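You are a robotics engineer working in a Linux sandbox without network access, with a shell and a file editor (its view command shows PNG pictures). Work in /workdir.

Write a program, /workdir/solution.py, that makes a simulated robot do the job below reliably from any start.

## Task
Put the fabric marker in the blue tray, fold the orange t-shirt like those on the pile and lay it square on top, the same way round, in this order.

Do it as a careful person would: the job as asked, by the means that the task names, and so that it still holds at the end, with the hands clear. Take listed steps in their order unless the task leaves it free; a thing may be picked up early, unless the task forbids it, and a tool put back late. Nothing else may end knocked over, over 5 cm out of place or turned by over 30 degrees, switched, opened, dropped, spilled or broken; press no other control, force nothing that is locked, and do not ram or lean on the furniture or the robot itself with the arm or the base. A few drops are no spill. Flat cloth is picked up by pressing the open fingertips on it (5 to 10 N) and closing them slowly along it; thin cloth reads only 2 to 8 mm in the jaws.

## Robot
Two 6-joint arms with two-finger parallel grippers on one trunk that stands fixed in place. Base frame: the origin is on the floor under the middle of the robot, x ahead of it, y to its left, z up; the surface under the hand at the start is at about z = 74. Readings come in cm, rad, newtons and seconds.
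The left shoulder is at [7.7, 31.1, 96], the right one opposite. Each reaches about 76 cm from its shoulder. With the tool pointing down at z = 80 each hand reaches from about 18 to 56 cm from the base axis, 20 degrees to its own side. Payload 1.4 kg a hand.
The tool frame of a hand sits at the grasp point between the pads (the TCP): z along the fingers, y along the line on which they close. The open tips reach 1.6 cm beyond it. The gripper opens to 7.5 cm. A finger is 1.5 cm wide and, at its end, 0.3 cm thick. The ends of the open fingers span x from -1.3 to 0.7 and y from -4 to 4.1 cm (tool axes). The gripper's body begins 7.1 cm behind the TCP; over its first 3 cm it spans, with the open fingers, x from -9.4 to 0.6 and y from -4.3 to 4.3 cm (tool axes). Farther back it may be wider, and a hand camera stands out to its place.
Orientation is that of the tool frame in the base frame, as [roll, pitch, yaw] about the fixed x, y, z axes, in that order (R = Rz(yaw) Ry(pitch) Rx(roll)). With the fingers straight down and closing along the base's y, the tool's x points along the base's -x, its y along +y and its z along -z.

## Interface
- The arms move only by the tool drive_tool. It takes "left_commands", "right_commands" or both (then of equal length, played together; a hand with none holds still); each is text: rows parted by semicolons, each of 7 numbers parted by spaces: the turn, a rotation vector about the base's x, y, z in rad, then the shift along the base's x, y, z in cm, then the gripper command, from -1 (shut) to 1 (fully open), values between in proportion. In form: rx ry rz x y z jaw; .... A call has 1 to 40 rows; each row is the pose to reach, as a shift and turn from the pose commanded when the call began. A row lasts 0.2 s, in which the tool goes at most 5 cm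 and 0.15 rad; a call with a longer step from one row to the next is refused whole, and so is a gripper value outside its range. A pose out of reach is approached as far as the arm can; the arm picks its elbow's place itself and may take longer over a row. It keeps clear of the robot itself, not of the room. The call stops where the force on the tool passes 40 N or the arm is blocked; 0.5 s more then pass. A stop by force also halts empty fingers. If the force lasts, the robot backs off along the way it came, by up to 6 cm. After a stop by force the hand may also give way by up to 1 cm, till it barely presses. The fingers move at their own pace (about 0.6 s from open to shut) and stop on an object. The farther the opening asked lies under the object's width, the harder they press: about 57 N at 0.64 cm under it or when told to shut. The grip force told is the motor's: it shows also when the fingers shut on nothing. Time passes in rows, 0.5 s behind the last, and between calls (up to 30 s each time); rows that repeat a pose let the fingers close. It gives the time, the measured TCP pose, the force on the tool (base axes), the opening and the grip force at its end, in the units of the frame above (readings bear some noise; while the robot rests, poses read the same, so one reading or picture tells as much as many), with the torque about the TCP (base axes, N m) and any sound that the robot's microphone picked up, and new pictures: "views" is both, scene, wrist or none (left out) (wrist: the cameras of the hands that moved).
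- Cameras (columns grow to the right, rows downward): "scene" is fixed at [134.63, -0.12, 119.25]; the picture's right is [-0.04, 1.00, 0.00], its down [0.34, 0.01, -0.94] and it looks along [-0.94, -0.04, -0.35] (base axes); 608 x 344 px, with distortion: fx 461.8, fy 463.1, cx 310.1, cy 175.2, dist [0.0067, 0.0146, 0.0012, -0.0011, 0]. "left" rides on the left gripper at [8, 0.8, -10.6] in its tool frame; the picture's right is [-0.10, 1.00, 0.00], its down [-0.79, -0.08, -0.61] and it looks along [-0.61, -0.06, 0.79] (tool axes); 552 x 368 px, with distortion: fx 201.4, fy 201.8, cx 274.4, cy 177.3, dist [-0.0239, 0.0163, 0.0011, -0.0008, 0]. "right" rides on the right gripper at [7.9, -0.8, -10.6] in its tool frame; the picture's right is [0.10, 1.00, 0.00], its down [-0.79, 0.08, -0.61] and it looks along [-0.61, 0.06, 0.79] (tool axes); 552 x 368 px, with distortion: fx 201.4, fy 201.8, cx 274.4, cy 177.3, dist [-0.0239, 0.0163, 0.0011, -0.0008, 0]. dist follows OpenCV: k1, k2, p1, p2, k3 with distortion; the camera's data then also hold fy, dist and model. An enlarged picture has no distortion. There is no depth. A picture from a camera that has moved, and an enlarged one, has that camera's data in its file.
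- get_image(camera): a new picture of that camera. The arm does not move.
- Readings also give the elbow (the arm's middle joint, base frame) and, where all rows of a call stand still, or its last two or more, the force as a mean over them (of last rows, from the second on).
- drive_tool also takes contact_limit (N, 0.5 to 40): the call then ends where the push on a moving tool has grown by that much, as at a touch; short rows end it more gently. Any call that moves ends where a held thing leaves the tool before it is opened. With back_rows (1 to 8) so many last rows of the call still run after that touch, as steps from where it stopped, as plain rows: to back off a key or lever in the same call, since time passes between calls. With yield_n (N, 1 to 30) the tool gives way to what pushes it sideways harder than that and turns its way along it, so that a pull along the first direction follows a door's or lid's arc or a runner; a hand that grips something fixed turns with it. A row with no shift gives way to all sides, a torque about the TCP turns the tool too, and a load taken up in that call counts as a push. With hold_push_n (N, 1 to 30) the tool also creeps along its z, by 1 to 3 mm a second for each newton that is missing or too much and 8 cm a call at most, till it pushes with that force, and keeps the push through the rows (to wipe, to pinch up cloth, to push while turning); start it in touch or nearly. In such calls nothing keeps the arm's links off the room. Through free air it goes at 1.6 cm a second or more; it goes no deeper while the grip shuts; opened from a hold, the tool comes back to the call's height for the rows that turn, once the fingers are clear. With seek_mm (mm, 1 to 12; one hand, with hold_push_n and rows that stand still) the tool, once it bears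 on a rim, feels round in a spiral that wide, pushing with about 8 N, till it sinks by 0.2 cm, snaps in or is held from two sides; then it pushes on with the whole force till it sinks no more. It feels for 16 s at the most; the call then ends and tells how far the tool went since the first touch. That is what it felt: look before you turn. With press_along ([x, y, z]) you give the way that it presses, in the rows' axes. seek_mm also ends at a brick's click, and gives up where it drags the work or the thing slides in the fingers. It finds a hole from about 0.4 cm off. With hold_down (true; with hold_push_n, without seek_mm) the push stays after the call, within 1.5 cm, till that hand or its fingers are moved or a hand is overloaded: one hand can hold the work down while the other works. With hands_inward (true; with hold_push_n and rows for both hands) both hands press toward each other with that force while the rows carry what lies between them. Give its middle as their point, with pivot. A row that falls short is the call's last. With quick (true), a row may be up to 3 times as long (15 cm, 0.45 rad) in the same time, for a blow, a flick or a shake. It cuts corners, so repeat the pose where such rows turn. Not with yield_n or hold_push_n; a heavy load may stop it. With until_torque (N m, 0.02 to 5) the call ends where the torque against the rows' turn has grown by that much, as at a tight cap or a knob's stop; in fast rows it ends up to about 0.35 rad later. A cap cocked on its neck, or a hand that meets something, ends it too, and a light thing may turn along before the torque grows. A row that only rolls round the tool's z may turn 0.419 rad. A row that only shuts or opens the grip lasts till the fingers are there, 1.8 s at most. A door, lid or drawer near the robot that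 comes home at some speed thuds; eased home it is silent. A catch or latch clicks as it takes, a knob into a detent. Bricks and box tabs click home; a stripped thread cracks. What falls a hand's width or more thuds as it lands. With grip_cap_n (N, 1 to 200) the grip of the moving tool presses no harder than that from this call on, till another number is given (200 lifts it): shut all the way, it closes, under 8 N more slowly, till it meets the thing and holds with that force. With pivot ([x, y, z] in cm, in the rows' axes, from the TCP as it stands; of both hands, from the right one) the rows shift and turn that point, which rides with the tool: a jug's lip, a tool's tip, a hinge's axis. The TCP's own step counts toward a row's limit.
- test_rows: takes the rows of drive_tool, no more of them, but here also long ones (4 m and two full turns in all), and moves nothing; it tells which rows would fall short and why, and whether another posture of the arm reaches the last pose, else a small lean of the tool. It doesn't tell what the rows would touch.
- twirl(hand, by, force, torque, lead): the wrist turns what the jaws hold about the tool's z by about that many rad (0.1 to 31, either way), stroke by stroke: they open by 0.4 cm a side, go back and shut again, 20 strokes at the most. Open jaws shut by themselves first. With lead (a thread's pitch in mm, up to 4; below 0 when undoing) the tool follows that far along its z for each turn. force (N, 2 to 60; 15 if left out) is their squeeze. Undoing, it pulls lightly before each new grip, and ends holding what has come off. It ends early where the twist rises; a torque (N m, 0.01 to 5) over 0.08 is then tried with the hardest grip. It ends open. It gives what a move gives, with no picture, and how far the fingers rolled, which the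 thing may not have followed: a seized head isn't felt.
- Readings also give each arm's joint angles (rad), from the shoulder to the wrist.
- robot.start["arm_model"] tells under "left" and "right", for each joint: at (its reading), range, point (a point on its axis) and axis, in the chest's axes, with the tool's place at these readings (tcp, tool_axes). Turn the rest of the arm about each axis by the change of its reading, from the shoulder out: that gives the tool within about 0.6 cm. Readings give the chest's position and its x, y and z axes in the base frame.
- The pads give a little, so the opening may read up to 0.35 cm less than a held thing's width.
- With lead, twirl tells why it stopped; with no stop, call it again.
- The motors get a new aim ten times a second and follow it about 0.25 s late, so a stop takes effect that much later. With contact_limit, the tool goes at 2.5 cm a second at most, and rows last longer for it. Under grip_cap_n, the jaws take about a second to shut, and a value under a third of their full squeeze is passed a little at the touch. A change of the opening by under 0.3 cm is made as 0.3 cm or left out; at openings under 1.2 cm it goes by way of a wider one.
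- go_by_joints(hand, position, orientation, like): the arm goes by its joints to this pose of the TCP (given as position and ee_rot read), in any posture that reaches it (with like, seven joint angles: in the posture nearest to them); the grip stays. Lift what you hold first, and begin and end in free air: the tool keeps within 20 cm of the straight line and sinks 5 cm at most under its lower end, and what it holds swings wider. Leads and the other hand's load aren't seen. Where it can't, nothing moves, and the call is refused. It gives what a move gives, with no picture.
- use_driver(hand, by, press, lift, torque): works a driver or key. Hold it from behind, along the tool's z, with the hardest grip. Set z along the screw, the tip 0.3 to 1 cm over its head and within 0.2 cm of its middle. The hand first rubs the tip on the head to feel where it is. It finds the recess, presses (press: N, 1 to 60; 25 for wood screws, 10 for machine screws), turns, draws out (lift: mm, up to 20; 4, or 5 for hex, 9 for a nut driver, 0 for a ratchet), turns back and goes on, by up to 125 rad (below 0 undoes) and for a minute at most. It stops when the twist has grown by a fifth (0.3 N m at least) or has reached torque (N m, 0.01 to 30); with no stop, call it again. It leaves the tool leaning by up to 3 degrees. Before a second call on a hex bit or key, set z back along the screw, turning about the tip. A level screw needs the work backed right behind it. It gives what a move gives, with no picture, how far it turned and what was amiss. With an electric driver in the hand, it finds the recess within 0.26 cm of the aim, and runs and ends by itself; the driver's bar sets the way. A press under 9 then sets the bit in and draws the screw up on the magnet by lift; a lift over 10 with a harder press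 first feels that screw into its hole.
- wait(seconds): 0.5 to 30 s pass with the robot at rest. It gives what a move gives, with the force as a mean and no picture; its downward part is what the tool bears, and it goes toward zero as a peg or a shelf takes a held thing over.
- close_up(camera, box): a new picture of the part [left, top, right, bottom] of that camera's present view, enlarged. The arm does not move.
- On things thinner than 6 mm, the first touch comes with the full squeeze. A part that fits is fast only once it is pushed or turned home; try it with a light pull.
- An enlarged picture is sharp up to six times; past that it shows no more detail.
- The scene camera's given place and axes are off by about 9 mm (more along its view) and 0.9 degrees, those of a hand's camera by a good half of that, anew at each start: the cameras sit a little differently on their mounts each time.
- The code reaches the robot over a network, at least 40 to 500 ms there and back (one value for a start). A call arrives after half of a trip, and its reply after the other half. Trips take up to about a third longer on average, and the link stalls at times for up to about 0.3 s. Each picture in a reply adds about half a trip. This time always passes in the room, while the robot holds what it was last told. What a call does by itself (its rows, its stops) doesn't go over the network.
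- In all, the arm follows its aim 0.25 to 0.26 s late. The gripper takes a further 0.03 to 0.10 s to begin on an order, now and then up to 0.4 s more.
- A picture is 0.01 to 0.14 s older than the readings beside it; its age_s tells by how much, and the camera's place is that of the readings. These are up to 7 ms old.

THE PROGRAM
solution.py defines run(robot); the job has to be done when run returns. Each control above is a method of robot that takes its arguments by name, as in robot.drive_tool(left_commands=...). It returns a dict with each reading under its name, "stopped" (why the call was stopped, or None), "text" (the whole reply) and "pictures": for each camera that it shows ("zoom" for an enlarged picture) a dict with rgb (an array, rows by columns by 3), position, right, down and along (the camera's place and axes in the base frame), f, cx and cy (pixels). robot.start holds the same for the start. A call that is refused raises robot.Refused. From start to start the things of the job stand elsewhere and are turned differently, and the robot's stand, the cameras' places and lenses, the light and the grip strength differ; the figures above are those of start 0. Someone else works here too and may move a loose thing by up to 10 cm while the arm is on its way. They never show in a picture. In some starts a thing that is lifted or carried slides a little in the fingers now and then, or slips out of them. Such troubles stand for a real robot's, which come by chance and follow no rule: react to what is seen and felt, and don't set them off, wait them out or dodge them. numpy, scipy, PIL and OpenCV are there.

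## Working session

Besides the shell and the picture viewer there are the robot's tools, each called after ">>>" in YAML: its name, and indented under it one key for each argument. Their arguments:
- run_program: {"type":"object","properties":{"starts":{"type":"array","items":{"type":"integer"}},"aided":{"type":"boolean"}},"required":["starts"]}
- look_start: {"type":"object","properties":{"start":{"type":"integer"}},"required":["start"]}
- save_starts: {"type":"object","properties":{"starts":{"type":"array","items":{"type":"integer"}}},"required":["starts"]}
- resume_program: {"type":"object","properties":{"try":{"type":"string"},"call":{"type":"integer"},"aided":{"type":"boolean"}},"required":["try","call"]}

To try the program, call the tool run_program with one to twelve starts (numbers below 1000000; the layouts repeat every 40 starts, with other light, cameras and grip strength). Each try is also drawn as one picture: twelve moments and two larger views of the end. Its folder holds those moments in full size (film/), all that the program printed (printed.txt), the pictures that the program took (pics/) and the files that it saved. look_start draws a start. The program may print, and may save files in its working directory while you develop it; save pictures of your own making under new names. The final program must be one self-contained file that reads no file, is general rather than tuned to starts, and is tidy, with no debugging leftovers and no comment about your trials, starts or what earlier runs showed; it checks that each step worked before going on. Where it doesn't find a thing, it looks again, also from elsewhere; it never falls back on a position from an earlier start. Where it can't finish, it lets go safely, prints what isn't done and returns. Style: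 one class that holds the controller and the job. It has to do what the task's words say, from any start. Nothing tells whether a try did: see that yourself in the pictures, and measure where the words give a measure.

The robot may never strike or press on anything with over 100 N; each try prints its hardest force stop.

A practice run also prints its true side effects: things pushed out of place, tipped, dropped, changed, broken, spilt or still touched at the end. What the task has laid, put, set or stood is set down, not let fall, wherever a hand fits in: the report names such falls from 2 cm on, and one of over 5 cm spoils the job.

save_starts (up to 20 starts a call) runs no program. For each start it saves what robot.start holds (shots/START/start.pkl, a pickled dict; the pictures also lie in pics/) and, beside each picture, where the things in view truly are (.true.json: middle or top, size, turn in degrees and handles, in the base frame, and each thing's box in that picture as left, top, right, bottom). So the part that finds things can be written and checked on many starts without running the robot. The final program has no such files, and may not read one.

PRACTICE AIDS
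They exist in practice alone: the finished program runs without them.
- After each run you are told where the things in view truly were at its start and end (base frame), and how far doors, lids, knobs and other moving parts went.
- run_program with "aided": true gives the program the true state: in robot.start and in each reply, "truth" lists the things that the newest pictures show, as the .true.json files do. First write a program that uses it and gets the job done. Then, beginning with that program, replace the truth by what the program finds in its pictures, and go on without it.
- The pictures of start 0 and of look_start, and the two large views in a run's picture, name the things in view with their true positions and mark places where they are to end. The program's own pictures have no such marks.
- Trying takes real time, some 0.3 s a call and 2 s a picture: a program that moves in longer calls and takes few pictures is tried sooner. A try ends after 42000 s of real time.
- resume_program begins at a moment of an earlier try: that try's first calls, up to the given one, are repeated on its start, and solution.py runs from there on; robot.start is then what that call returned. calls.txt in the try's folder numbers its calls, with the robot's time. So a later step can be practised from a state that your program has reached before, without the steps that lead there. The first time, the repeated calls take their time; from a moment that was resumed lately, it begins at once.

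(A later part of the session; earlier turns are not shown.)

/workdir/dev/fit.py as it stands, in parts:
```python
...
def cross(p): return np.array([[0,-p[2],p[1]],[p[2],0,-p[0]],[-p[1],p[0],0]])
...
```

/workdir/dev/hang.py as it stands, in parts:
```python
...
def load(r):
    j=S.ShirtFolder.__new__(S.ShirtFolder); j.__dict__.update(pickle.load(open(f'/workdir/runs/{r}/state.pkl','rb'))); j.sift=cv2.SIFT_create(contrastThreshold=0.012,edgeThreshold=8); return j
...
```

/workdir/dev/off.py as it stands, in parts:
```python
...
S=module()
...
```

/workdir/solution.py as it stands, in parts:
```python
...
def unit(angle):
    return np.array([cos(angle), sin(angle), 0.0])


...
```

>>> run_program:
  starts: [248,252,253,261,262,266,269,273,276,175,169,160]
  aided: true

```text
start 248: the program ran to its end; ended at 212 s after 91 calls; force stops 0; side effects: none; picture: runs/060_start248/film.png
truly, at the start (base frame, cm): fabric marker middle [53.9, 35.7, 74.8], turned -42.0 degrees; blue tray top [55.3, -37.1, 74.4], turned -104.0 degrees; orange t-shirt middle [42.8, 1.0, 74.2], its own corners (two of the hem, then the upper outer ends) [[18.5, 16.0, 74.2], [20.9, -17.2, 74.2], [56.0, -23.3, 74.3], [52.5, 27.0, 74.3]], the middle of its top edge [63.1, 2.5, 74.2], 100% lying open; folded orange t-shirt middle [30.1, -33.3, 79.2], turned -87.0 degrees; folded orange t-shirt middle [30.2, -33.0, 77.1], turned -86.0 degrees; folded orange t-shirt middle [30.9, -33.8, 75.0], turned -89.0 degrees; blue tray middle [55.3, -37.1, 75.5], turned -104.0 degrees
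truly, at the end (base frame, cm): fabric marker middle [55.1, -37.3, 75.2], turned 76.0 degrees; blue tray top [55.3, -37.1, 74.4], turned -104.0 degrees; orange t-shirt middle [29.2, -33.7, 81.7], its own corners (two of the hem, then the upper outer ends) [[36.8, -30.9, 81.6], [37.5, -34.8, 80.8], [33.9, -28.6, 82.2], [34.2, -40.5, 82.1]], the middle of its top edge [40.6, -33.7, 80.4], 27% lying open; folded orange t-shirt middle [30.1, -33.3, 79.2], turned -87.0 degrees; folded orange t-shirt middle [30.2, -33.0, 77.1], turned -86.0 degrees; folded orange t-shirt middle [30.9, -33.8, 75.0], turned -89.0 degrees; blue tray middle [55.3, -37.1, 75.5], turned -104.0 degrees
Done: the marker is in the tray and the t-shirt lies folded on the pile.

start 252: the program ran to its end; ended at 239 s after 95 calls; force stops 0; side effects: none; picture: runs/060_start252/film.png
truly, at the start (base frame, cm): fabric marker middle [46.7, 37.9, 74.8], turned -47.0 degrees; blue tray top [57.6, -35.8, 74.4], turned -73.0 degrees; orange t-shirt middle [42.8, 1.0, 74.2], its own corners (two of the hem, then the upper outer ends) [[18.5, 16.0, 74.2], [20.9, -17.2, 74.2], [56.0, -23.3, 74.3], [52.5, 27.0, 74.3]], the middle of its top edge [63.1, 2.5, 74.2], 100% lying open; folded orange t-shirt middle [30.1, -30.0, 79.2], turned -90.0 degrees; folded orange t-shirt middle [30.2, -29.9, 77.1], turned -89.0 degrees; folded orange t-shirt middle [30.5, -30.6, 75.0], turned -91.0 degrees; blue tray middle [57.6, -35.8, 75.5], turned -73.0 degrees
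truly, at the end (base frame, cm): fabric marker middle [56.6, -36.3, 75.2], turned -73.0 degrees; orange t-shirt middle [28.9, -29.6, 81.8], its own corners (two of the hem, then the upper outer ends) [[37.3, -27.5, 81.3], [37.7, -31.8, 81.1], [33.0, -24.1, 82.0], [33.8, -34.1, 82.7]], the middle of its top edge [40.3, -29.6, 80.4], 26% lying open; folded orange t-shirt middle [30.0, -30.0, 79.2], turned -90.0 degrees; folded orange t-shirt middle [30.2, -29.9, 77.1], turned -89.0 degrees; folded orange t-shirt middle [30.5, -30.6, 75.0], turned -91.0 degrees; blue tray middle [57.6, -35.8, 75.5], turned -73.0 degrees
Done: the marker is in the tray and the t-shirt lies folded on the pile.

start 253: the program ran to its end; ended at 230 s after 91 calls; force stops 0; side effects: none; picture: runs/060_start253/film.png
truly, at the start (base frame, cm): fabric marker middle [50.3, 35.1, 74.8], turned -2.0 degrees; blue tray top [66.0, -30.6, 74.4], turned -95.0 degrees; orange t-shirt middle [42.8, 1.0, 74.2], its own corners (two of the hem, then the upper outer ends) [[18.5, 16.0, 74.2], [20.9, -17.2, 74.2], [56.0, -23.3, 74.3], [52.5, 27.0, 74.3]], the middle of its top edge [63.1, 2.5, 74.2], 100% lying open; folded orange t-shirt middle [29.9, -31.5, 79.2], turned -89.0 degrees; folded orange t-shirt middle [30.0, -31.4, 77.1], turned -88.0 degrees; folded orange t-shirt middle [30.4, -32.1, 75.0], turned -91.0 degrees
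truly, at the end (base frame, cm): fabric marker middle [65.2, -31.0, 75.2], turned 84.0 degrees; blue tray top [65.6, -30.6, 74.4], turned -95.0 degrees; orange t-shirt middle [29.2, -31.3, 81.5], its own corners (two of the hem, then the upper outer ends) [[39.4, -24.5, 81.1], [38.3, -33.6, 80.9], [34.7, -26.2, 81.4], [33.4, -36.4, 81.6]], the middle of its top edge [40.6, -30.4, 80.4], 27% lying open; folded orange t-shirt middle [29.8, -31.5, 79.2], turned -89.0 degrees; folded orange t-shirt middle [30.0, -31.4, 77.1], turned -88.0 degrees; folded orange t-shirt middle [30.4, -32.1, 75.0], turned -91.0 degrees
Done: the marker is in the tray and the t-shirt lies folded on the pile.

start 261: the program ran to its end; ended at 204 s after 91 calls; force stops 0; side effects: none; picture: runs/060_start261/film.png
truly, at the start (base frame, cm): fabric marker middle [37.6, 26.2, 74.8], turned 4.0 degrees; blue tray top [55.3, -41.2, 74.4], turned -105.0 degrees; orange t-shirt middle [42.8, 1.0, 74.2], its own corners (two of the hem, then the upper outer ends) [[18.5, 16.0, 74.2], [20.9, -17.2, 74.2], [56.0, -23.3, 74.3], [52.5, 27.0, 74.3]], the middle of its top edge [63.1, 2.5, 74.2], 100% lying open; folded orange t-shirt middle [30.5, -34.2, 79.2], turned -92.0 degrees; folded orange t-shirt middle [30.3, -34.3, 77.1], turned -91.0 degrees; folded orange t-shirt middle [30.9, -35.1, 75.0], turned -94.0 degrees; blue tray middle [55.3, -41.2, 75.5], turned -105.0 degrees
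truly, at the end (base frame, cm): fabric marker middle [54.4, -40.8, 75.2], turned 76.0 degrees; blue tray top [55.5, -41.2, 74.4], turned -105.0 degrees; orange t-shirt middle [30.3, -34.2, 81.7], its own corners (two of the hem, then the upper outer ends) [[36.8, -31.6, 82.1], [39.2, -35.1, 81.6], [35.3, -30.7, 81.6], [34.0, -41.8, 82.0]], the middle of its top edge [41.5, -34.9, 80.4], 26% lying open; folded orange t-shirt middle [30.5, -34.2, 79.2], turned -92.0 degrees; folded orange t-shirt middle [30.3, -34.3, 77.1], turned -91.0 degrees; folded orange t-shirt middle [30.9, -35.1, 75.0], turned -94.0 degrees; blue tray middle [55.5, -41.2, 75.5], turned -105.0 degrees
Done: the marker is in the tray and the t-shirt lies folded on the pile.

start 262: the program ran to its end; ended at 228 s after 95 calls; force stops 0; side effects: none; picture: runs/060_start262/film.png
truly, at the start (base frame, cm): fabric marker middle [55.3, 36.5, 74.8], turned 2.0 degrees; blue tray top [53.8, -39.1, 74.4], turned -84.0 degrees; orange t-shirt middle [42.8, 1.0, 74.2], its own corners (two of the hem, then the upper outer ends) [[18.5, 16.0, 74.2], [20.9, -17.2, 74.2], [56.0, -23.3, 74.3], [52.5, 27.0, 74.3]], the middle of its top edge [63.1, 2.5, 74.2], 100% lying open; folded orange t-shirt middle [30.8, -30.4, 79.2], turned -87.0 degrees; folded orange t-shirt middle [30.9, -30.2, 77.1], turned -86.0 degrees; folded orange t-shirt middle [31.5, -30.9, 75.0], turned -89.0 degrees; blue tray middle [53.8, -39.1, 75.5], turned -84.0 degrees
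truly, at the end (base frame, cm): fabric marker middle [52.6, -39.0, 75.2], turned -83.0 degrees; blue tray top [53.8, -39.1, 74.4], turned -84.0 degrees; orange t-shirt middle [30.5, -30.8, 81.7], its own corners (two of the hem, then the upper outer ends) [[39.9, -25.5, 80.4], [40.3, -35.1, 80.9], [36.8, -25.6, 82.2], [35.2, -37.1, 82.7]], the middle of its top edge [41.3, -30.4, 80.4], 26% lying open; folded orange t-shirt middle [30.8, -30.4, 79.2], turned -87.0 degrees; folded orange t-shirt middle [30.9, -30.2, 77.1], turned -86.0 degrees; folded orange t-shirt middle [31.5, -30.9, 75.0], turned -89.0 degrees; blue tray middle [53.8, -39.1, 75.5], turned -84.0 degrees
Done: the marker is in the tray and the t-shirt lies folded on the pile.

start 266: the program ran to its end; ended at 231 s after 95 calls; force stops 0; side effects: none; picture: runs/060_start266/film.png
truly, at the start (base frame, cm): fabric marker middle [42.2, 35.8, 74.8], turned -49.0 degrees; blue tray top [57.0, -37.2, 74.4], turned -83.0 degrees; orange t-shirt middle [42.8, 1.0, 74.2], its own corners (two of the hem, then the upper outer ends) [[18.5, 16.0, 74.2], [20.9, -17.2, 74.2], [56.0, -23.3, 74.3], [52.5, 27.0, 74.3]], the middle of its top edge [63.1, 2.5, 74.2], 100% lying open; folded orange t-shirt middle [30.5, -37.5, 79.2], turned -90.0 degrees; folded orange t-shirt middle [30.6, -37.4, 77.1], turned -89.0 degrees; folded orange t-shirt middle [31.0, -38.1, 75.0], turned -91.0 degrees; blue tray middle [57.0, -37.2, 75.5], turned -83.0 degrees
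truly, at the end (base frame, cm): fabric marker middle [56.4, -37.2, 75.2], turned -83.0 degrees; blue tray top [57.0, -37.2, 74.4], turned -83.0 degrees; orange t-shirt middle [29.7, -38.6, 81.8], its own corners (two of the hem, then the upper outer ends) [[37.8, -36.4, 80.4], [39.2, -41.0, 81.0], [35.9, -39.7, 81.0], [33.1, -44.9, 81.7]], the middle of its top edge [40.9, -39.3, 80.4], 25% lying open; folded orange t-shirt middle [30.5, -37.5, 79.2], turned -90.0 degrees; folded orange t-shirt middle [30.6, -37.4, 77.1], turned -89.0 degrees; folded orange t-shirt middle [31.0, -38.1, 75.0], turned -91.0 degrees; blue tray middle [57.0, -37.2, 75.5], turned -83.0 degrees
Done: the marker is in the tray and the t-shirt lies folded on the pile.

start 269: the program ran to its end; ended at 213 s after 91 calls; force stops 0; side effects: none; picture: runs/060_start269/film.png
truly, at the start (base frame, cm): fabric marker middle [38.3, 25.3, 74.8], turned 0.0 degrees; blue tray top [66.2, -30.7, 74.4], turned -101.0 degrees; orange t-shirt middle [42.8, 1.0, 74.2], its own corners (two of the hem, then the upper outer ends) [[18.5, 16.0, 74.2], [20.9, -17.2, 74.2], [56.0, -23.3, 74.3], [52.5, 27.0, 74.3]], the middle of its top edge [63.1, 2.5, 74.2], 100% lying open; folded orange t-shirt middle [32.3, -34.1, 79.2], turned -88.0 degrees; folded orange t-shirt middle [32.4, -33.8, 77.1], turned -86.0 degrees; folded orange t-shirt middle [33.1, -34.6, 75.0], turned -89.0 degrees; blue tray middle [66.2, -30.7, 75.5], turned -101.0 degrees
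truly, at the end (base frame, cm): fabric marker middle [65.4, -30.5, 75.2], turned 76.0 degrees; blue tray top [66.1, -30.7, 74.4], turned -101.0 degrees; orange t-shirt middle [31.3, -33.8, 81.8], its own corners (two of the hem, then the upper outer ends) [[40.7, -29.9, 80.7], [37.8, -35.8, 81.7], [35.9, -35.6, 81.4], [36.4, -38.5, 82.1]], the middle of its top edge [42.8, -32.4, 80.4], 27% lying open; folded orange t-shirt middle [32.3, -34.1, 79.2], turned -88.0 degrees; folded orange t-shirt middle [32.4, -33.8, 77.1], turned -86.0 degrees; folded orange t-shirt middle [33.1, -34.6, 75.0], turned -89.0 degrees
Done: the marker is in the tray and the t-shirt lies folded on the pile.

start 273: the program ran to its end; ended at 214 s after 91 calls; force stops 0; side effects: none; picture: runs/060_start273/film.png
truly, at the start (base frame, cm): fabric marker middle [40.7, 40.6, 74.8], turned -45.0 degrees; blue tray top [61.5, -37.3, 74.4], turned -66.0 degrees; orange t-shirt middle [42.8, 1.0, 74.2], its own corners (two of the hem, then the upper outer ends) [[18.5, 16.0, 74.2], [20.9, -17.2, 74.2], [56.0, -23.3, 74.3], [52.5, 27.0, 74.3]], the middle of its top edge [63.1, 2.5, 74.2], 100% lying open; folded orange t-shirt middle [30.3, -30.2, 79.2], turned -86.0 degrees; folded orange t-shirt middle [30.4, -29.8, 77.1], turned -85.0 degrees; folded orange t-shirt middle [31.1, -30.5, 75.0], turned -87.0 degrees
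truly, at the end (base frame, cm): fabric marker middle [60.9, -37.4, 75.2], turned -65.0 degrees; blue tray top [61.2, -37.4, 74.4], turned -65.0 degrees; orange t-shirt middle [29.4, -29.4, 81.6], its own corners (two of the hem, then the upper outer ends) [[39.4, -24.6, 80.8], [38.8, -34.2, 80.5], [34.8, -28.6, 81.9], [34.5, -33.5, 83.1]], the middle of its top edge [40.5, -27.9, 80.8], 27% lying open; folded orange t-shirt middle [30.3, -30.2, 79.2], turned -86.0 degrees; folded orange t-shirt middle [30.4, -29.8, 77.1], turned -85.0 degrees; folded orange t-shirt middle [31.1, -30.5, 75.0], turned -87.0 degrees
Done: the marker is in the tray and the t-shirt lies folded on the pile.

start 276: the program ran to its end; ended at 212 s after 91 calls; force stops 0; side effects: none; picture: runs/060_start276/film.png
truly, at the start (base frame, cm): fabric marker middle [44.9, 39.3, 74.8], turned -45.0 degrees; blue tray top [60.3, -35.8, 74.4], turned -57.0 degrees; orange t-shirt middle [42.8, 1.0, 74.2], its own corners (two of the hem, then the upper outer ends) [[18.5, 16.0, 74.2], [20.9, -17.2, 74.2], [56.0, -23.3, 74.3], [52.5, 27.0, 74.3]], the middle of its top edge [63.1, 2.5, 74.2], 100% lying open; folded orange t-shirt middle [31.5, -30.2, 79.2], turned -90.0 degrees; folded orange t-shirt middle [31.6, -30.1, 77.1], turned -89.0 degrees; folded orange t-shirt middle [32.0, -30.9, 75.0], turned -91.0 degrees
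truly, at the end (base frame, cm): fabric marker middle [60.3, -36.0, 75.2], turned -58.0 degrees; blue tray top [60.2, -35.8, 74.4], turned -57.0 degrees; orange t-shirt middle [31.2, -29.4, 81.6], its own corners (two of the hem, then the upper outer ends) [[41.5, -23.4, 81.3], [41.0, -32.5, 81.1], [36.4, -24.1, 82.0], [37.8, -34.1, 82.6]], the middle of its top edge [42.0, -28.9, 80.6], 27% lying open; folded orange t-shirt middle [31.5, -30.2, 79.2], turned -90.0 degrees; folded orange t-shirt middle [31.6, -30.1, 77.1], turned -89.0 degrees; folded orange t-shirt middle [32.0, -30.9, 75.0], turned -91.0 degrees; blue tray middle [60.2, -35.8, 75.5], turned -57.0 degrees
Done: the marker is in the tray and the t-shirt lies folded on the pile.

start 175: the program ran to its end; ended at 202 s after 91 calls; force stops 0; side effects: none; picture: runs/060_start175/film.png
truly, at the start (base frame, cm): fabric marker middle [40.8, 28.8, 74.8], turned 2.0 degrees; blue tray top [59.4, -40.0, 74.4], turned -115.0 degrees; orange t-shirt middle [42.8, 1.0, 74.2], its own corners (two of the hem, then the upper outer ends) [[18.5, 16.0, 74.2], [20.9, -17.2, 74.2], [56.0, -23.3, 74.3], [52.5, 27.0, 74.3]], the middle of its top edge [63.1, 2.5, 74.2], 100% lying open; folded orange t-shirt middle [31.3, -31.3, 79.2], turned -85.0 degrees; folded orange t-shirt middle [31.4, -30.9, 77.1], turned -84.0 degrees; folded orange t-shirt middle [32.1, -31.6, 75.0], turned -86.0 degrees
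truly, at the end (base frame, cm): fabric marker middle [58.8, -39.6, 75.2], turned 65.0 degrees; blue tray top [59.2, -39.9, 74.4], turned -115.0 degrees; orange t-shirt middle [30.8, -31.6, 81.7], its own corners (two of the hem, then the upper outer ends) [[37.8, -28.6, 81.8], [38.8, -32.3, 81.1], [36.0, -26.3, 81.8], [35.8, -37.5, 83.0]], the middle of its top edge [42.1, -30.9, 80.4], 26% lying open; folded orange t-shirt middle [31.3, -31.3, 79.2], turned -85.0 degrees; folded orange t-shirt middle [31.4, -30.9, 77.1], turned -84.0 degrees; folded orange t-shirt middle [32.1, -31.6, 75.0], turned -86.0 degrees; blue tray middle [59.2, -39.9, 75.5], turned -115.0 degrees
Done: the marker is in the tray and the t-shirt lies folded on the pile.

start 169: the program ran to its end; ended at 233 s after 95 calls; force stops 0; side effects: none; picture: runs/060_start169/film.png
truly, at the start (base frame, cm): fabric marker middle [50.4, 38.8, 74.8], turned 4.0 degrees; blue tray top [59.5, -38.0, 74.4], turned -80.0 degrees; orange t-shirt middle [42.8, 1.0, 74.2], its own corners (two of the hem, then the upper outer ends) [[18.5, 16.0, 74.2], [20.9, -17.2, 74.2], [56.0, -23.3, 74.3], [52.5, 27.0, 74.3]], the middle of its top edge [63.1, 2.5, 74.2], 100% lying open; folded orange t-shirt middle [31.0, -32.7, 79.2], turned -87.0 degrees; folded orange t-shirt middle [31.1, -32.4, 77.1], turned -85.0 degrees; folded orange t-shirt middle [31.8, -33.1, 75.0], turned -88.0 degrees; blue tray middle [59.5, -38.0, 75.5], turned -80.0 degrees
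truly, at the end (base frame, cm): fabric marker middle [59.0, -37.9, 75.2], turned -78.0 degrees; blue tray top [59.3, -38.1, 74.4], turned -80.0 degrees; orange t-shirt middle [30.8, -32.7, 81.7], its own corners (two of the hem, then the upper outer ends) [[41.2, -26.9, 81.3], [40.4, -37.4, 81.0], [35.9, -31.8, 81.2], [35.9, -36.3, 82.4]], the middle of its top edge [41.8, -31.8, 80.9], 26% lying open; folded orange t-shirt middle [31.0, -32.7, 79.2], turned -87.0 degrees; folded orange t-shirt middle [31.1, -32.4, 77.1], turned -86.0 degrees; folded orange t-shirt middle [31.8, -33.1, 75.0], turned -88.0 degrees; blue tray middle [59.3, -38.1, 75.5], turned -80.0 degrees
Done: the marker is in the tray and the t-shirt lies folded on the pile.

start 160: the program ran to its end; ended at 203 s after 91 calls; force stops 0; side effects: none; picture: runs/060_start160/film.png
truly, at the start (base frame, cm): fabric marker middle [50.5, 30.7, 74.8], turned 8.0 degrees; blue tray top [63.6, -37.5, 74.4], turned -72.0 degrees; orange t-shirt middle [42.8, 1.0, 74.2], its own corners (two of the hem, then the upper outer ends) [[18.5, 16.0, 74.2], [20.9, -17.2, 74.2], [56.0, -23.3, 74.3], [52.5, 27.0, 74.3]], the middle of its top edge [63.1, 2.5, 74.2], 100% lying open; folded orange t-shirt middle [30.0, -32.4, 79.2], turned -89.0 degrees; folded orange t-shirt middle [30.1, -32.3, 77.1], turned -88.0 degrees; folded orange t-shirt middle [30.6, -33.0, 75.0], turned -90.0 degrees; blue tray middle [63.6, -37.5, 75.5], turned -72.0 degrees
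truly, at the end (base frame, cm): fabric marker middle [62.8, -37.9, 75.2], turned -71.0 degrees; blue tray top [63.3, -37.6, 74.4], turned -72.0 degrees; orange t-shirt middle [29.5, -32.9, 81.8], its own corners (two of the hem, then the upper outer ends) [[37.4, -31.4, 82.2], [38.4, -37.1, 81.1], [34.2, -29.4, 81.7], [33.6, -38.1, 82.4]], the middle of its top edge [40.7, -32.5, 80.4], 27% lying open; folded orange t-shirt middle [30.0, -32.4, 79.2], turned -89.0 degrees; folded orange t-shirt middle [30.1, -32.3, 77.1], turned -88.0 degrees; folded orange t-shirt middle [30.6, -33.0, 75.0], turned -90.0 degrees
Done: the marker is in the tray and the t-shirt lies folded on the pile.
```

```bash
cd /workdir/dev; export OMP_NUM_THREADS=1 OPENBLAS_NUM_THREADS=1; cp final_058.py ../solution.py; python3 rel.py 060 | cut -c1-200; python3 pbtab.py 060; cat > track.py <<'E'
"""track.py prefix: the hem corners, across the line between the hands, at each stage of the cross fold"""
from hang import *
import glob,os
np.set_printoptions(precision=1,suppress=True,linewidth=220,sign=' ',floatmode='fixed')
for a in sys.argv[1:]:
  for d in sorted(glob.glob(f'/workdir/runs/{a}*')):
    r=os.path.basename(d); j=load(r); k=j.keep; o=[]
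    g=lambda T:[x for x in T if x['name']=='orange t-shirt'][0]
    s=k['strip']; n=S.unit(s['angle']+np.pi/2); TS=g(k['truth strip']); c0=(np.array(TS['own_corners'][:2])-s['hem'])@n
    out=r[9:].ljust(4)+' strip %s'%c0
    for T,H in k.get('track',[]):
        m=(H[0][0]+H[1][0])/2; n=H[0][0]-H[1][0]; sp=np.linalg.norm(n); n/=sp; f=np.cross(n,S.UP); m=m-n*j.__dict__.get('GSHIFT',0)
        C=np.array(g(T)['own_corners'][:2])-m
        out+=' | sp%.1f v%s f%s'%(sp,C@n,C@f)
    print(out,j.__dict__.get('STRIP_STRETCH'))
E
python3 track.py 060
```

```text
                  y   ang  hemL  hemR   slR   slL  neck   rel    nR    nL    fR    fL    cv    cu   top
060_start160  -32.4   1.0  -1.5  -3.1  -3.2  -1.0  -0.4  -1.9  -8.7   8.5  -7.1   7.6  -0.5  -0.5   4.0 {STRIP_STRETCH=-0.5, LAID_STRETCH=2.2, GSHIFT=-0.6, HEM_DROP=1.6, HEM_SHORT=2.0, TOE_IN=0.15}
060_start169  -32.7   3.0   2.9  -0.6  -6.2   0.1   0.4   0.7  -8.4   8.0  -5.2   9.2   0.0  -0.2   4.1 {STRIP_STRETCH=0.1, LAID_STRETCH=1.6, GSHIFT=-0.6, HEM_DROP=2.5, HEM_SHORT=2.9, TOE_IN=0.4}
060_start175  -31.3   5.0  -0.1  -1.5  -2.3   0.4  -1.0   0.2  -8.4   7.8  -9.3   7.4  -0.3  -0.5   3.6 {STRIP_STRETCH=-0.5, LAID_STRETCH=2.2, GSHIFT=0.6, HEM_DROP=2.5, HEM_SHORT=2.9, TOE_IN=0.4}
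060_start248  -33.3   3.0   0.1  -1.3  -2.2  -0.5  -1.8   1.2  -7.9   7.9  -9.9   8.1  -0.4  -0.9   3.8 {STRIP_STRETCH=0.1, LAID_STRETCH=1.6, GSHIFT=0.6, HEM_DROP=1.6, HEM_SHORT=2.0, TOE_IN=0.4}
060_start252  -30.0   0.0   1.6  -0.7  -0.7  -0.1   0.4   0.1  -8.7   7.4  -7.4   9.1   0.4  -1.1   4.3 {STRIP_STRETCH=-0.5, LAID_STRETCH=2.2, GSHIFT=0.6, HEM_DROP=2.5, HEM_SHORT=2.9, TOE_IN=0.15}
060_start253  -31.5   1.0   4.8  -1.5  -1.1  -0.5  -0.2   1.8  -7.7   8.2  -9.1   9.6   0.2  -0.6   3.6 {STRIP_STRETCH=0.1, LAID_STRETCH=1.6, GSHIFT=-0.6, HEM_DROP=2.5, HEM_SHORT=2.9, TOE_IN=0.4}
060_start261  -34.2  -2.0   0.1   0.3  -3.2  -0.9  -0.9   1.1  -8.7   8.2  -8.4   7.6  -0.0  -0.2   4.0 {STRIP_STRETCH=-0.5, LAID_STRETCH=2.2, GSHIFT=0.6, HEM_DROP=1.6, HEM_SHORT=2.0, TOE_IN=0.4}
060_start262  -30.4   3.0   2.8  -5.1  -2.5  -0.7  -0.8  -0.4  -8.0   7.8  -9.9   8.3  -0.4  -0.3   3.8 {STRIP_STRETCH=-0.5, LAID_STRETCH=2.2, GSHIFT=-0.6, HEM_DROP=2.5, HEM_SHORT=2.9, TOE_IN=0.15}
060_start266  -37.5   0.0   0.3   0.0  -7.5  -1.9  -2.0   2.2  -8.2   7.0 -10.4   5.0  -1.1  -0.8   3.7 {STRIP_STRETCH=-0.5, LAID_STRETCH=2.2, GSHIFT=-0.6, HEM_DROP=1.6, HEM_SHORT=2.0, TOE_IN=0.4}
060_start269  -34.1   2.0   2.1   0.7  -7.9   0.8   1.1   0.3  -9.1   7.9  -6.5   9.3   0.3  -1.0   3.9 {STRIP_STRETCH=0.1, LAID_STRETCH=1.6, GSHIFT=-0.6, HEM_DROP=1.6, HEM_SHORT=2.0, TOE_IN=0.15}
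060_start273  -30.2   4.0   3.7  -1.4  -3.5   0.9   1.2  -0.0  -8.2   9.0  -3.1  10.3   0.9  -0.8   4.7 {STRIP_STRETCH=0.1, LAID_STRETCH=1.6, GSHIFT=0.6, HEM_DROP=1.6, HEM_SHORT=2.0, TOE_IN=0.15}
060_start276  -30.2   0.0   5.6  -1.1  -0.9   2.1   0.6   1.6  -7.8   8.2  -7.8  11.1   0.8  -0.3   3.8 {STRIP_STRETCH=0.1, LAID_STRETCH=1.6, GSHIFT=0.6, HEM_DROP=2.5, HEM_SHORT=2.9, TOE_IN=0.15}
median        -31.9   1.5   1.9  -1.2  -2.8  -0.3  -0.3   0.5  -8.3   8.0  -8.1   8.7   0.0  -0.6   3.8
sd              2.1   1.9   2.1   1.5   2.4   1.0   1.0   1.1   0.4   0.5   2.1   1.5   0.5   0.3   0.3
             wh    wm    wc    sL    sR    u0    u1  farR  farL  farW  hemL  hemR   top | STRIP LAID_ GSHIF HEM_D HEM_S TOE_I
060 160    17.0  17.3  16.5   2.8   1.4 -10.9  12.3   9.8   8.8  18.6   0.9   4.8   4.2 |  -0.5   2.2  -0.6   1.6   2.0  0.15
060 169    19.6  17.5  15.9   3.4   3.6 -11.0  12.6   9.1   9.4  18.5   5.3   5.2   4.3 |   0.1   1.6  -0.6   2.5   2.9   0.4
060 175    16.1  15.9  16.3   2.8  -0.4 -10.9  12.2   9.4   8.9  18.3   2.1   1.6   3.8 |  -0.5   2.2   0.6   2.5   2.9   0.4
060 248    16.1  17.0  16.6   1.1   1.5 -11.0  11.8   9.9   9.0  18.9   2.0   1.9   4.0 |   0.1   1.6   0.6   1.6   2.0   0.4
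060 252    15.7  16.8  16.3   0.3   1.6 -11.5  11.7   8.6   9.4  18.1   2.5   1.8   4.5 |  -0.5   2.2   0.6   2.5   2.9  0.15
060 253    16.4  16.5  17.0   1.1   1.6 -11.3  12.2   9.5  10.1  19.6   6.8   2.2   3.8 |   0.1   1.6  -0.6   2.5   2.9   0.4
060 261    17.0  16.8  16.3   2.8   0.8 -11.0  11.7   8.8   9.6  18.5   2.8   0.6   4.2 |  -0.5   2.2   0.6   1.6   2.0   0.4
060 262    16.6  16.8  16.6   1.3   0.4 -10.9  11.9  10.6   9.0  19.6   4.4   5.2   4.0 |  -0.5   2.2  -0.6   2.5   2.9  0.15
060 266    17.9  15.7  16.3   0.5   3.9 -10.8  12.3  10.4   8.7  19.1   1.1   3.5   3.9 |  -0.5   2.2  -0.6   1.6   2.0   0.4
060 269    18.2  17.9  16.4   1.0   3.3 -11.5  11.8   8.5   9.7  18.2   3.9   1.9   4.1 |   0.1   1.6  -0.6   1.6   2.0  0.15
060 273    18.0  17.9  17.2   1.0   3.4 -11.0  12.8   8.7  10.7  19.4   5.0   4.6   4.9 |   0.1   1.6   0.6   1.6   2.0  0.15
060 276    17.0  17.0  16.6   1.1   1.2 -11.0  12.0   8.8  10.9  19.8   6.8   2.3   4.0 |   0.1   1.6   0.6   2.5   2.9  0.15
mean       17.1  16.9  16.5   1.6   1.9 -11.1  12.1   9.3   9.5  18.9   3.6   3.0   4.1
sd          1.1   0.6   0.3   1.0   1.3   0.2   0.3   0.7   0.7   0.6   2.0   1.5   0.3
STRIP_STR  +0.9  +0.7  +0.3  -0.3  +1.1  -0.1  +0.2  -0.5  +0.9  +0.4  +2.7  +0.1  +0.1
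LAID_STRE  -0.9  -0.7  -0.3  +0.3  -1.1  +0.1  -0.2  +0.5  -0.9  -0.4  -2.7  -0.1  -0.1
GSHIFT     -1.0  -0.1  +0.1  -0.2  -1.0  -0.0  -0.2  -0.6  +0.5  -0.1  -0.2  -1.7  +0.2
HEM_DROP   -0.4  -0.4  -0.1  +0.2  -1.1  -0.0  -0.0  -0.0  +0.2  +0.2  +2.0  +0.2  -0.2
HEM_SHORT  -0.4  -0.4  -0.1  +0.2  -1.1  -0.0  -0.0  -0.0  +0.2  +0.2  +2.0  +0.2  -0.2
TOE_IN     +0.1  -0.7  -0.2  +0.7  -0.0  +0.1  +0.1  +0.3  -0.5  -0.1  -0.5  -0.9  -0.3
160  strip [ 2.8 -1.4] | sp10.0 v[ 1.8 -3.1] f[-3.7 -0.4] | sp10.0 v[-0.0 -4.3] f[-5.4 -1.1] | sp10.8 v[ 1.0 -3.4] f[ 11.8  15.7] | sp11.1 v[ 1.2 -4.4] f[ 15.5  16.6] -0.5
169  strip [ 3.4 -3.6] | sp10.2 v[ 1.9 -3.1] f[-3.4 -0.1] | sp9.9 v[ 2.8 -3.5] f[-3.5 -0.2] | sp10.8 v[ 5.0 -4.0] f[ 15.6  15.9] | sp10.8 v[ 5.7 -4.6] f[ 18.4  16.8] 0.1
175  strip [ 2.8  0.4] | sp10.1 v[ 1.8  0.5] f[-3.8 -0.6] | sp9.9 v[ 1.0 -0.6] f[-3.5 -0.0] | sp10.8 v[ 2.2 -0.5] f[ 11.6  14.2] | sp10.9 v[ 2.2 -1.5] f[ 14.7  15.4] -0.5
248  strip [ 1.1 -1.5] | sp10.3 v[ 1.3 -1.4] f[-2.6 -0.7] | sp10.1 v[ 1.7 -1.5] f[-1.6  0.3] | sp10.9 v[ 2.0 -1.4] f[ 15.1  16.1] | sp11.0 v[ 2.0 -2.0] f[ 16.5  17.2] 0.1
252  strip [ 0.3 -1.6] | sp10.0 v[ 1.5 -2.2] f[-1.1  0.0] | sp9.8 v[ 1.7 -1.0] f[-1.3  0.5] | sp11.0 v[ 2.8 -1.8] f[ 14.6  16.6] | sp11.2 v[ 2.5 -1.7] f[ 17.1  17.5] -0.5
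253  strip [ 1.1 -1.6] | sp10.4 v[ 2.5 -1.0] f[-1.0 -0.3] | sp10.2 v[ 3.7 -0.5] f[-0.3 -0.3] | sp11.1 v[ 6.1 -2.5] f[ 16.6  16.6] | sp11.1 v[ 6.9 -2.1] f[ 19.6  18.4] 0.1
261  strip [ 2.8 -0.8] | sp10.0 v[ 2.9  1.2] f[-4.3  0.5] | sp9.8 v[ 1.9  0.7] f[-3.1  1.7] | sp10.9 v[ 3.1 -0.1] f[ 12.2  15.6] | sp11.0 v[ 2.4 -1.2] f[ 14.4  16.8] -0.5
262  strip [ 1.3 -0.4] | sp10.1 v[ 4.9 -3.0] f[-1.1  0.8] | sp9.8 v[ 3.9 -3.5] f[-1.3  0.1] | sp10.9 v[ 5.5 -4.7] f[ 15.4  16.8] | sp11.1 v[ 4.7 -4.9] f[ 18.7  18.7] -0.5
266  strip [ 0.5 -3.9] | sp9.9 v[ 0.3 -1.8] f[-4.5 -2.1] | sp9.8 v[-0.3 -2.5] f[-3.8 -1.5] | sp10.9 v[ 0.3 -2.5] f[ 13.3  16.0] | sp11.1 v[ 1.2 -3.3] f[ 15.6  17.1] -0.5
269  strip [ 1.0 -3.3] | sp10.4 v[ 4.2 -2.6] f[-0.4  0.1] | sp10.1 v[ 2.1 -2.3] f[-1.0 -0.6] | sp10.8 v[ 3.5 -1.9] f[ 16.1  14.8] | sp10.9 v[ 3.4 -2.3] f[ 18.6  15.3] 0.1
273  strip [ 1.0 -3.4] | sp10.2 v[ 2.8 -3.7] f[-0.5  0.2] | sp10.1 v[ 3.9 -2.7] f[-0.0 -0.3] | sp10.4 v[ 4.8 -4.2] f[ 17.1  16.5] | sp10.5 v[ 5.2 -4.4] f[ 18.7  17.7] 0.1
276  strip [ 1.1 -1.2] | sp10.7 v[ 4.1 -1.7] f[-1.2  0.7] | sp10.4 v[ 5.9  0.6] f[-0.5  2.1] | sp10.8 v[ 6.3 -2.5] f[ 17.2  17.2] | sp11.1 v[ 6.9 -2.2] f[ 19.5  18.8] 0.1
```

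View /workdir/pics/a.png

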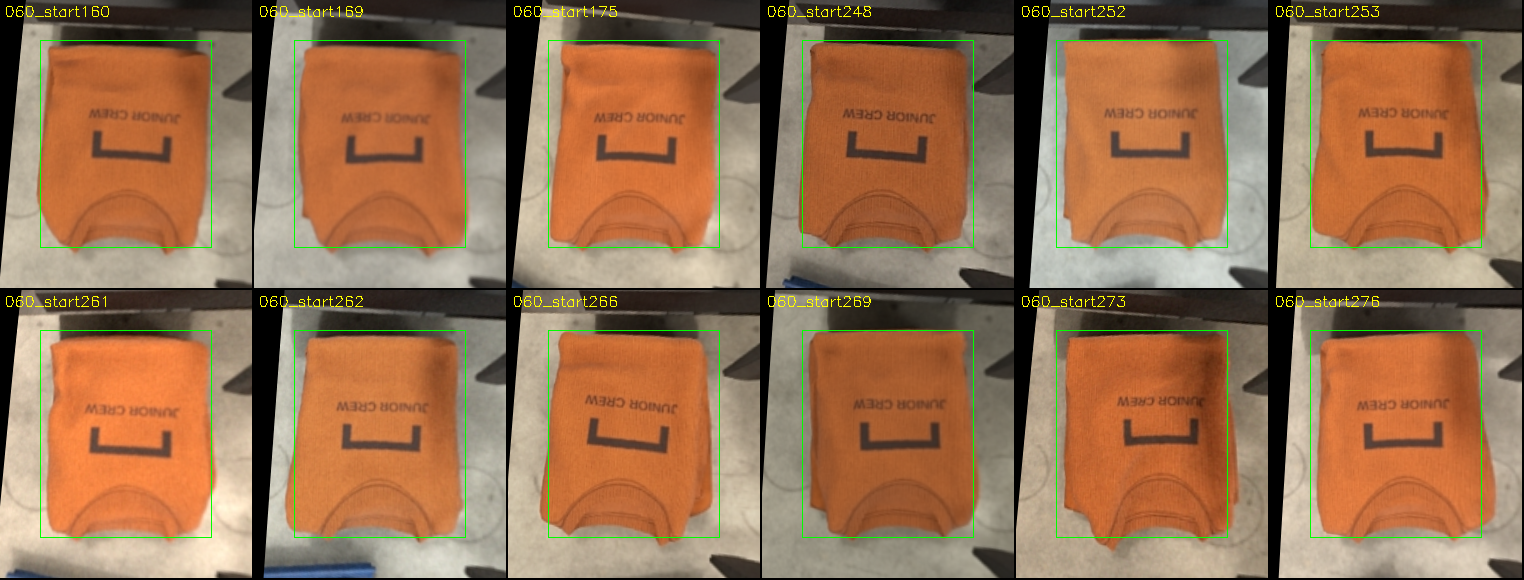

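```bash
cd /workdir/dev; export OMP_NUM_THREADS=1 OPENBLAS_NUM_THREADS=1; cat > track2.py <<'E'
from hang import *
import glob,os
np.set_printoptions(precision=1,suppress=True,linewidth=240,sign=' ',floatmode='fixed')
for a in sys.argv[1:]:
  for d in sorted(glob.glob(f'/workdir/runs/{a}*')):
    r=os.path.basename(d); j=load(r); k=j.keep; o=[]
    g=lambda T:[x for x in T if x['name']=='orange t-shirt'][0]
    s=k['strip']; n=S.unit(s['angle']+np.pi/2); t=S.unit(s['angle']); TS=g(k['truth strip']); C=(np.array(TS['own_corners'])-s['hem'])
    out=r[9:].ljust(4)+' strip L(u,v,z) %s R %s'%(np.array([C[0]@t,C[0]@n,C[0][2]]),np.array([C[1]@t,C[1]@n,C[1][2]]))
    for T,H in k.get('track',[])[:2]:
        m=(H[0][0]+H[1][0])/2; n=H[0][0]-H[1][0]; sp=np.linalg.norm(n); n/=sp; f=np.cross(n,S.UP); m=m-n*j.__dict__.get('GSHIFT',0)
        C=np.array(g(T)['own_corners'][:2]+[g(T)['neck']])-m
        out+=' | L%s R%s N%s'%tuple(np.array([c@f,c@n,c[2]]) for c in C)
    L=open(d+'/out.txt').read().split('\n'); pin=[l for l in L if l.startswith('pinch') and l.count('|')==2][-1]
    print(out,j.__dict__.get('STRIP_STRETCH'),j.__dict__.get('TOE_IN'),re.findall(r' w([\d.]+)',pin))
E
python3 track2.py 060; grep -c STOP ../runs/060*/out.txt; tail -22 ../runs/060_start261/out.txt | cut -c1-220
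```

```text
160  strip L(u,v,z) [-0.5  2.8 -0.2] R [ 0.4 -1.4 -0.2] | L[ -3.7   1.8 -20.0] R[ -0.4  -3.1 -19.0] N[  2.8  -0.1 -20.1] | L[ -5.4  -0.0 -19.8] R[ -1.1  -4.3 -19.2] N[  1.6  -0.9 -20.1] -0.5 0.15 ['0.69', '0.48']
169  strip L(u,v,z) [-0.4  3.4 -0.2] R [ 0.1 -3.6 -0.2] | L[ -3.4   1.9 -20.3] R[ -0.1  -3.1 -19.4] N[  2.3  -0.2 -19.9] | L[ -3.5   2.8 -20.4] R[ -0.2  -3.5 -19.1] N[  2.0  -0.3 -19.8] 0.1 0.4 ['0.74', '0.51']
175  strip L(u,v,z) [-0.9  2.8 -0.2] R [ 0.6  0.4 -0.2] | L[ -3.8   1.8 -19.5] R[ -0.6   0.5 -17.9] N[  1.4   0.0 -19.9] | L[ -3.5   1.0 -19.9] R[ -0.0  -0.6 -17.9] N[  1.7  -0.3 -20.0] -0.5 0.4 ['0.78', '0.51']
248  strip L(u,v,z) [-0.2  1.1 -0.2] R [ 1.2 -1.5 -0.2] | L[ -2.6   1.3 -19.7] R[ -0.7  -1.4 -18.3] N[  0.7  -0.7 -19.9] | L[ -1.6   1.7 -20.1] R[  0.3  -1.5 -18.3] N[  2.2  -0.4 -20.1] 0.1 0.4 ['0.70', '0.70']
252  strip L(u,v,z) [ 1.2  0.3  0.0] R [ 1.5 -1.6 -0.2] | L[ -1.1   1.5 -18.8] R[  0.0  -2.2 -18.9] N[  4.1   0.2 -20.0] | L[ -1.3   1.7 -18.9] R[  0.5  -1.0 -18.6] N[  4.1   1.6 -19.8] -0.5 0.15 ['0.54', '0.62']
253  strip L(u,v,z) [ 0.5  1.1 -0.2] R [ 2.5 -1.6 -0.2] | L[ -1.0   2.5 -20.3] R[ -0.3  -1.0 -18.5] N[  2.6  -2.1 -19.9] | L[ -0.3   3.7 -20.4] R[ -0.3  -0.5 -18.4] N[  2.8  -0.5 -20.0] 0.1 0.4 ['0.68', '0.76']
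261  strip L(u,v,z) [-0.6  2.8 -0.2] R [ 0.3 -0.8 -0.2] | L[ -4.3   2.9 -19.8] R[  0.5   1.2 -18.9] N[  2.6  -0.4 -19.5] | L[ -3.1   1.9 -20.3] R[  1.7   0.7 -18.8] N[  3.4  -0.3 -19.5] -0.5 0.4 ['0.58', '0.58']
262  strip L(u,v,z) [ 0.5  1.3 -0.2] R [ 1.6 -0.4 -0.2] | L[ -1.1   4.9 -20.3] R[  0.8  -3.0 -20.0] N[  3.1  -0.5 -20.4] | L[ -1.3   3.9 -20.5] R[  0.1  -3.5 -20.2] N[  2.1  -0.1 -20.4] -0.5 0.15 ['0.70', '0.68']
266  strip L(u,v,z) [-0.8  0.5 -0.2] R [-0.1 -3.9 -0.2] | L[ -4.5   0.3 -19.7] R[ -2.1  -1.8 -19.2] N[  3.2  -0.9 -19.8] | L[ -3.8  -0.3 -19.7] R[ -1.5  -2.5 -19.1] N[  2.6  -1.0 -19.6] -0.5 0.4 ['0.78', '0.60']
269  strip L(u,v,z) [ 0.9  1.0 -0.2] R [ 1.1 -3.3 -0.2] | L[ -0.4   4.2 -19.5] R[  0.1  -2.6 -18.3] N[  4.7  -0.7 -19.6] | L[ -1.0   2.1 -19.4] R[ -0.6  -2.3 -18.3] N[  2.6   0.7 -19.1] 0.1 0.15 ['0.48', '0.66']
273  strip L(u,v,z) [ 0.1  1.0 -0.2] R [ 0.6 -3.4 -0.2] | L[ -0.5   2.8 -19.4] R[  0.2  -3.7 -20.0] N[  3.1   0.7 -19.8] | L[ -0.0   3.9 -20.3] R[ -0.3  -2.7 -19.4] N[  3.5   0.8 -20.0] 0.1 0.15 ['0.63', '0.57']
276  strip L(u,v,z) [ 0.8  1.1 -0.2] R [ 1.6 -1.2 -0.2] | L[ -1.2   4.1 -20.5] R[  0.7  -1.7 -19.7] N[  3.1   0.3 -20.0] | L[ -0.5   5.9 -21.4] R[  2.1   0.6 -19.2] N[  6.1   1.8 -19.5] 0.1 0.15 ['0.71', '0.53']
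../runs/060_start160/out.txt:0
../runs/060_start169/out.txt:0
../runs/060_start175/out.txt:0
../runs/060_start248/out.txt:0
../runs/060_start252/out.txt:0
../runs/060_start253/out.txt:0
../runs/060_start261/out.txt:0
../runs/060_start262/out.txt:0
../runs/060_start266/out.txt:0
../runs/060_start269/out.txt:0
../runs/060_start273/out.txt:0
../runs/060_start276/out.txt:0
look_at_strip:1315 t=144.8 real=1648 | l [30.4 15.7 96.1] d[0.1 0. 0.1] a0 w7.40 Fz-1 | r [ 31.5 -25.3 97.5] d[ 0.1 -0.1 -0.1] a6 w7.34 Fz-1
  > sight right 0.1
look_at_strip:1318 t=152.3 real=1670 | l [30.5 15.7 96.2] d[ 0.1 -0. 0.2] a0 w7.40 Fz0 | r [ 52.1 -10.2 96.1] d[-0.1 0.1 0.1] a12 w7.34 Fz1
  > sight left 0.1
  > sight right 0.0
  > evenly folded strip {'hem': [28.01, -11.92, 74.45], 'angle': 0.76, 'length': 43.62, 'width': 16.8}
  > edges [(2, -8.0, 9.0), (10, -8.1, 8.2), (21, -8.5, 8.3), (30, -8.0, 8.1), (38, -8.0, 8.3)]
fold_onto_pile:1341 t=157.6 real=1692 | l [38.2 8.6 82.6] d[-0.2 0.2 -0.3] a1 w5.10 Fz1 | r [48.1 -2. 83.2] d[0.1 0.2 0.3] a0 w4.95 Fz-0
pinch:1198 t=159.4 real=1697 | l [39.8 6.9 76.9] d[ 0. -0. -0.] a0 w5.10 Fz1 | r [46.3 -0.8 76.7] d[-0.3 -0. -0.2] a0 w4.95 Fz0
press:1192 t=164.5 real=1920 | l [39.5 7.2 74.5] d[-0.3 0.2 -0.1] a0 w0.59 Fz11 | r [46.9 -0.6 74.6] d[0.3 0.1 0.1] a0 w0.58 Fz11
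pinch:1205 t=166.2 real=2024 | l [39.6 7. 75.3] d[-0.1 0.1 -0.2] a0 w0.58 Fz-2 | r [46.9 -0.5 75.5] d[0.2 0.3 0. ] a0 w0.58 Fz-1
fold_onto_pile:1346 t=169.4 real=2184 | l [39.8 6.8 98.9] d[-0.1 0.1 -0.1] a0 w0.58 Fz-1 | r [46.4 -0.7 98.6] d[-0. -0.1 -0.4] a18 w0.56 Fz-0
fold_onto_pile:1354 t=174.9 real=2442 | l [ 44.4 -28.3 102.2] d[ 0. 0.1 -0.6] a11 w0.53 Fz-0 | r [ 44. -38. 102.5] d[-0.1 0.2 -0.3] a20 w0.54 Fz-0
fold_onto_pile:1361 t=179.5 real=2712 | l [ 28.1 -27.6 84.1] d[ 0.1 -0.5 0. ] a1 w0.53 Fz0 | r [ 27.4 -38.4 84. ] d[-0.2 0.7 -0. ] a2 w0.49 Fz-0
fold_onto_pile:1364 t=182.1 real=2910 | l [ 22.3 -27.7 82.6] d[ 0.5 -1. 0.8] a4 w0.53 Fz-0 | r [ 22.3 -38.7 82.1] d[0.8 0.5 0.3] a4 w0.49 Fz1
let_go:1224 t=184.0 real=3031 | l [ 23.2 -26.5 90.6] d[ 0.1 0.2 -0.2] a0 w2.23 Fz-2 | r [ 23.3 -39.3 90.9] d[ 0.4 -0. 0.1] a1 w2.19 Fz-1
look_at_pile:1371 t=190.2 real=3050 | l [27. 45.2 98.9] d[-0. 0.2 -0.1] a0 w7.50 Fz-1 | r [ 27.7 -40.6 99.1] d[ 0.2 -0.3 0.1] a3 w7.48 Fz-1
look_at_pile:1376 t=192.9 real=3057 | r [ 30.7 -31.5 103. ] d[ 0.2 -0.2 0. ] a14 w7.48 Fz-1
  > sight right 0.1
look_at_pile:1376 t=199.4 real=3079 | r [ 29.4 -32.4 101. ] d[-0.1 -0.1 -0. ] a14 w7.48 Fz-2
  > sight right 0.1
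look_at_pile:1378 t=203.9 real=3092 | r [ 27. -45.2 102.9] d[-0. -0.2 -0.1] a11 w7.48 Fz-1
```

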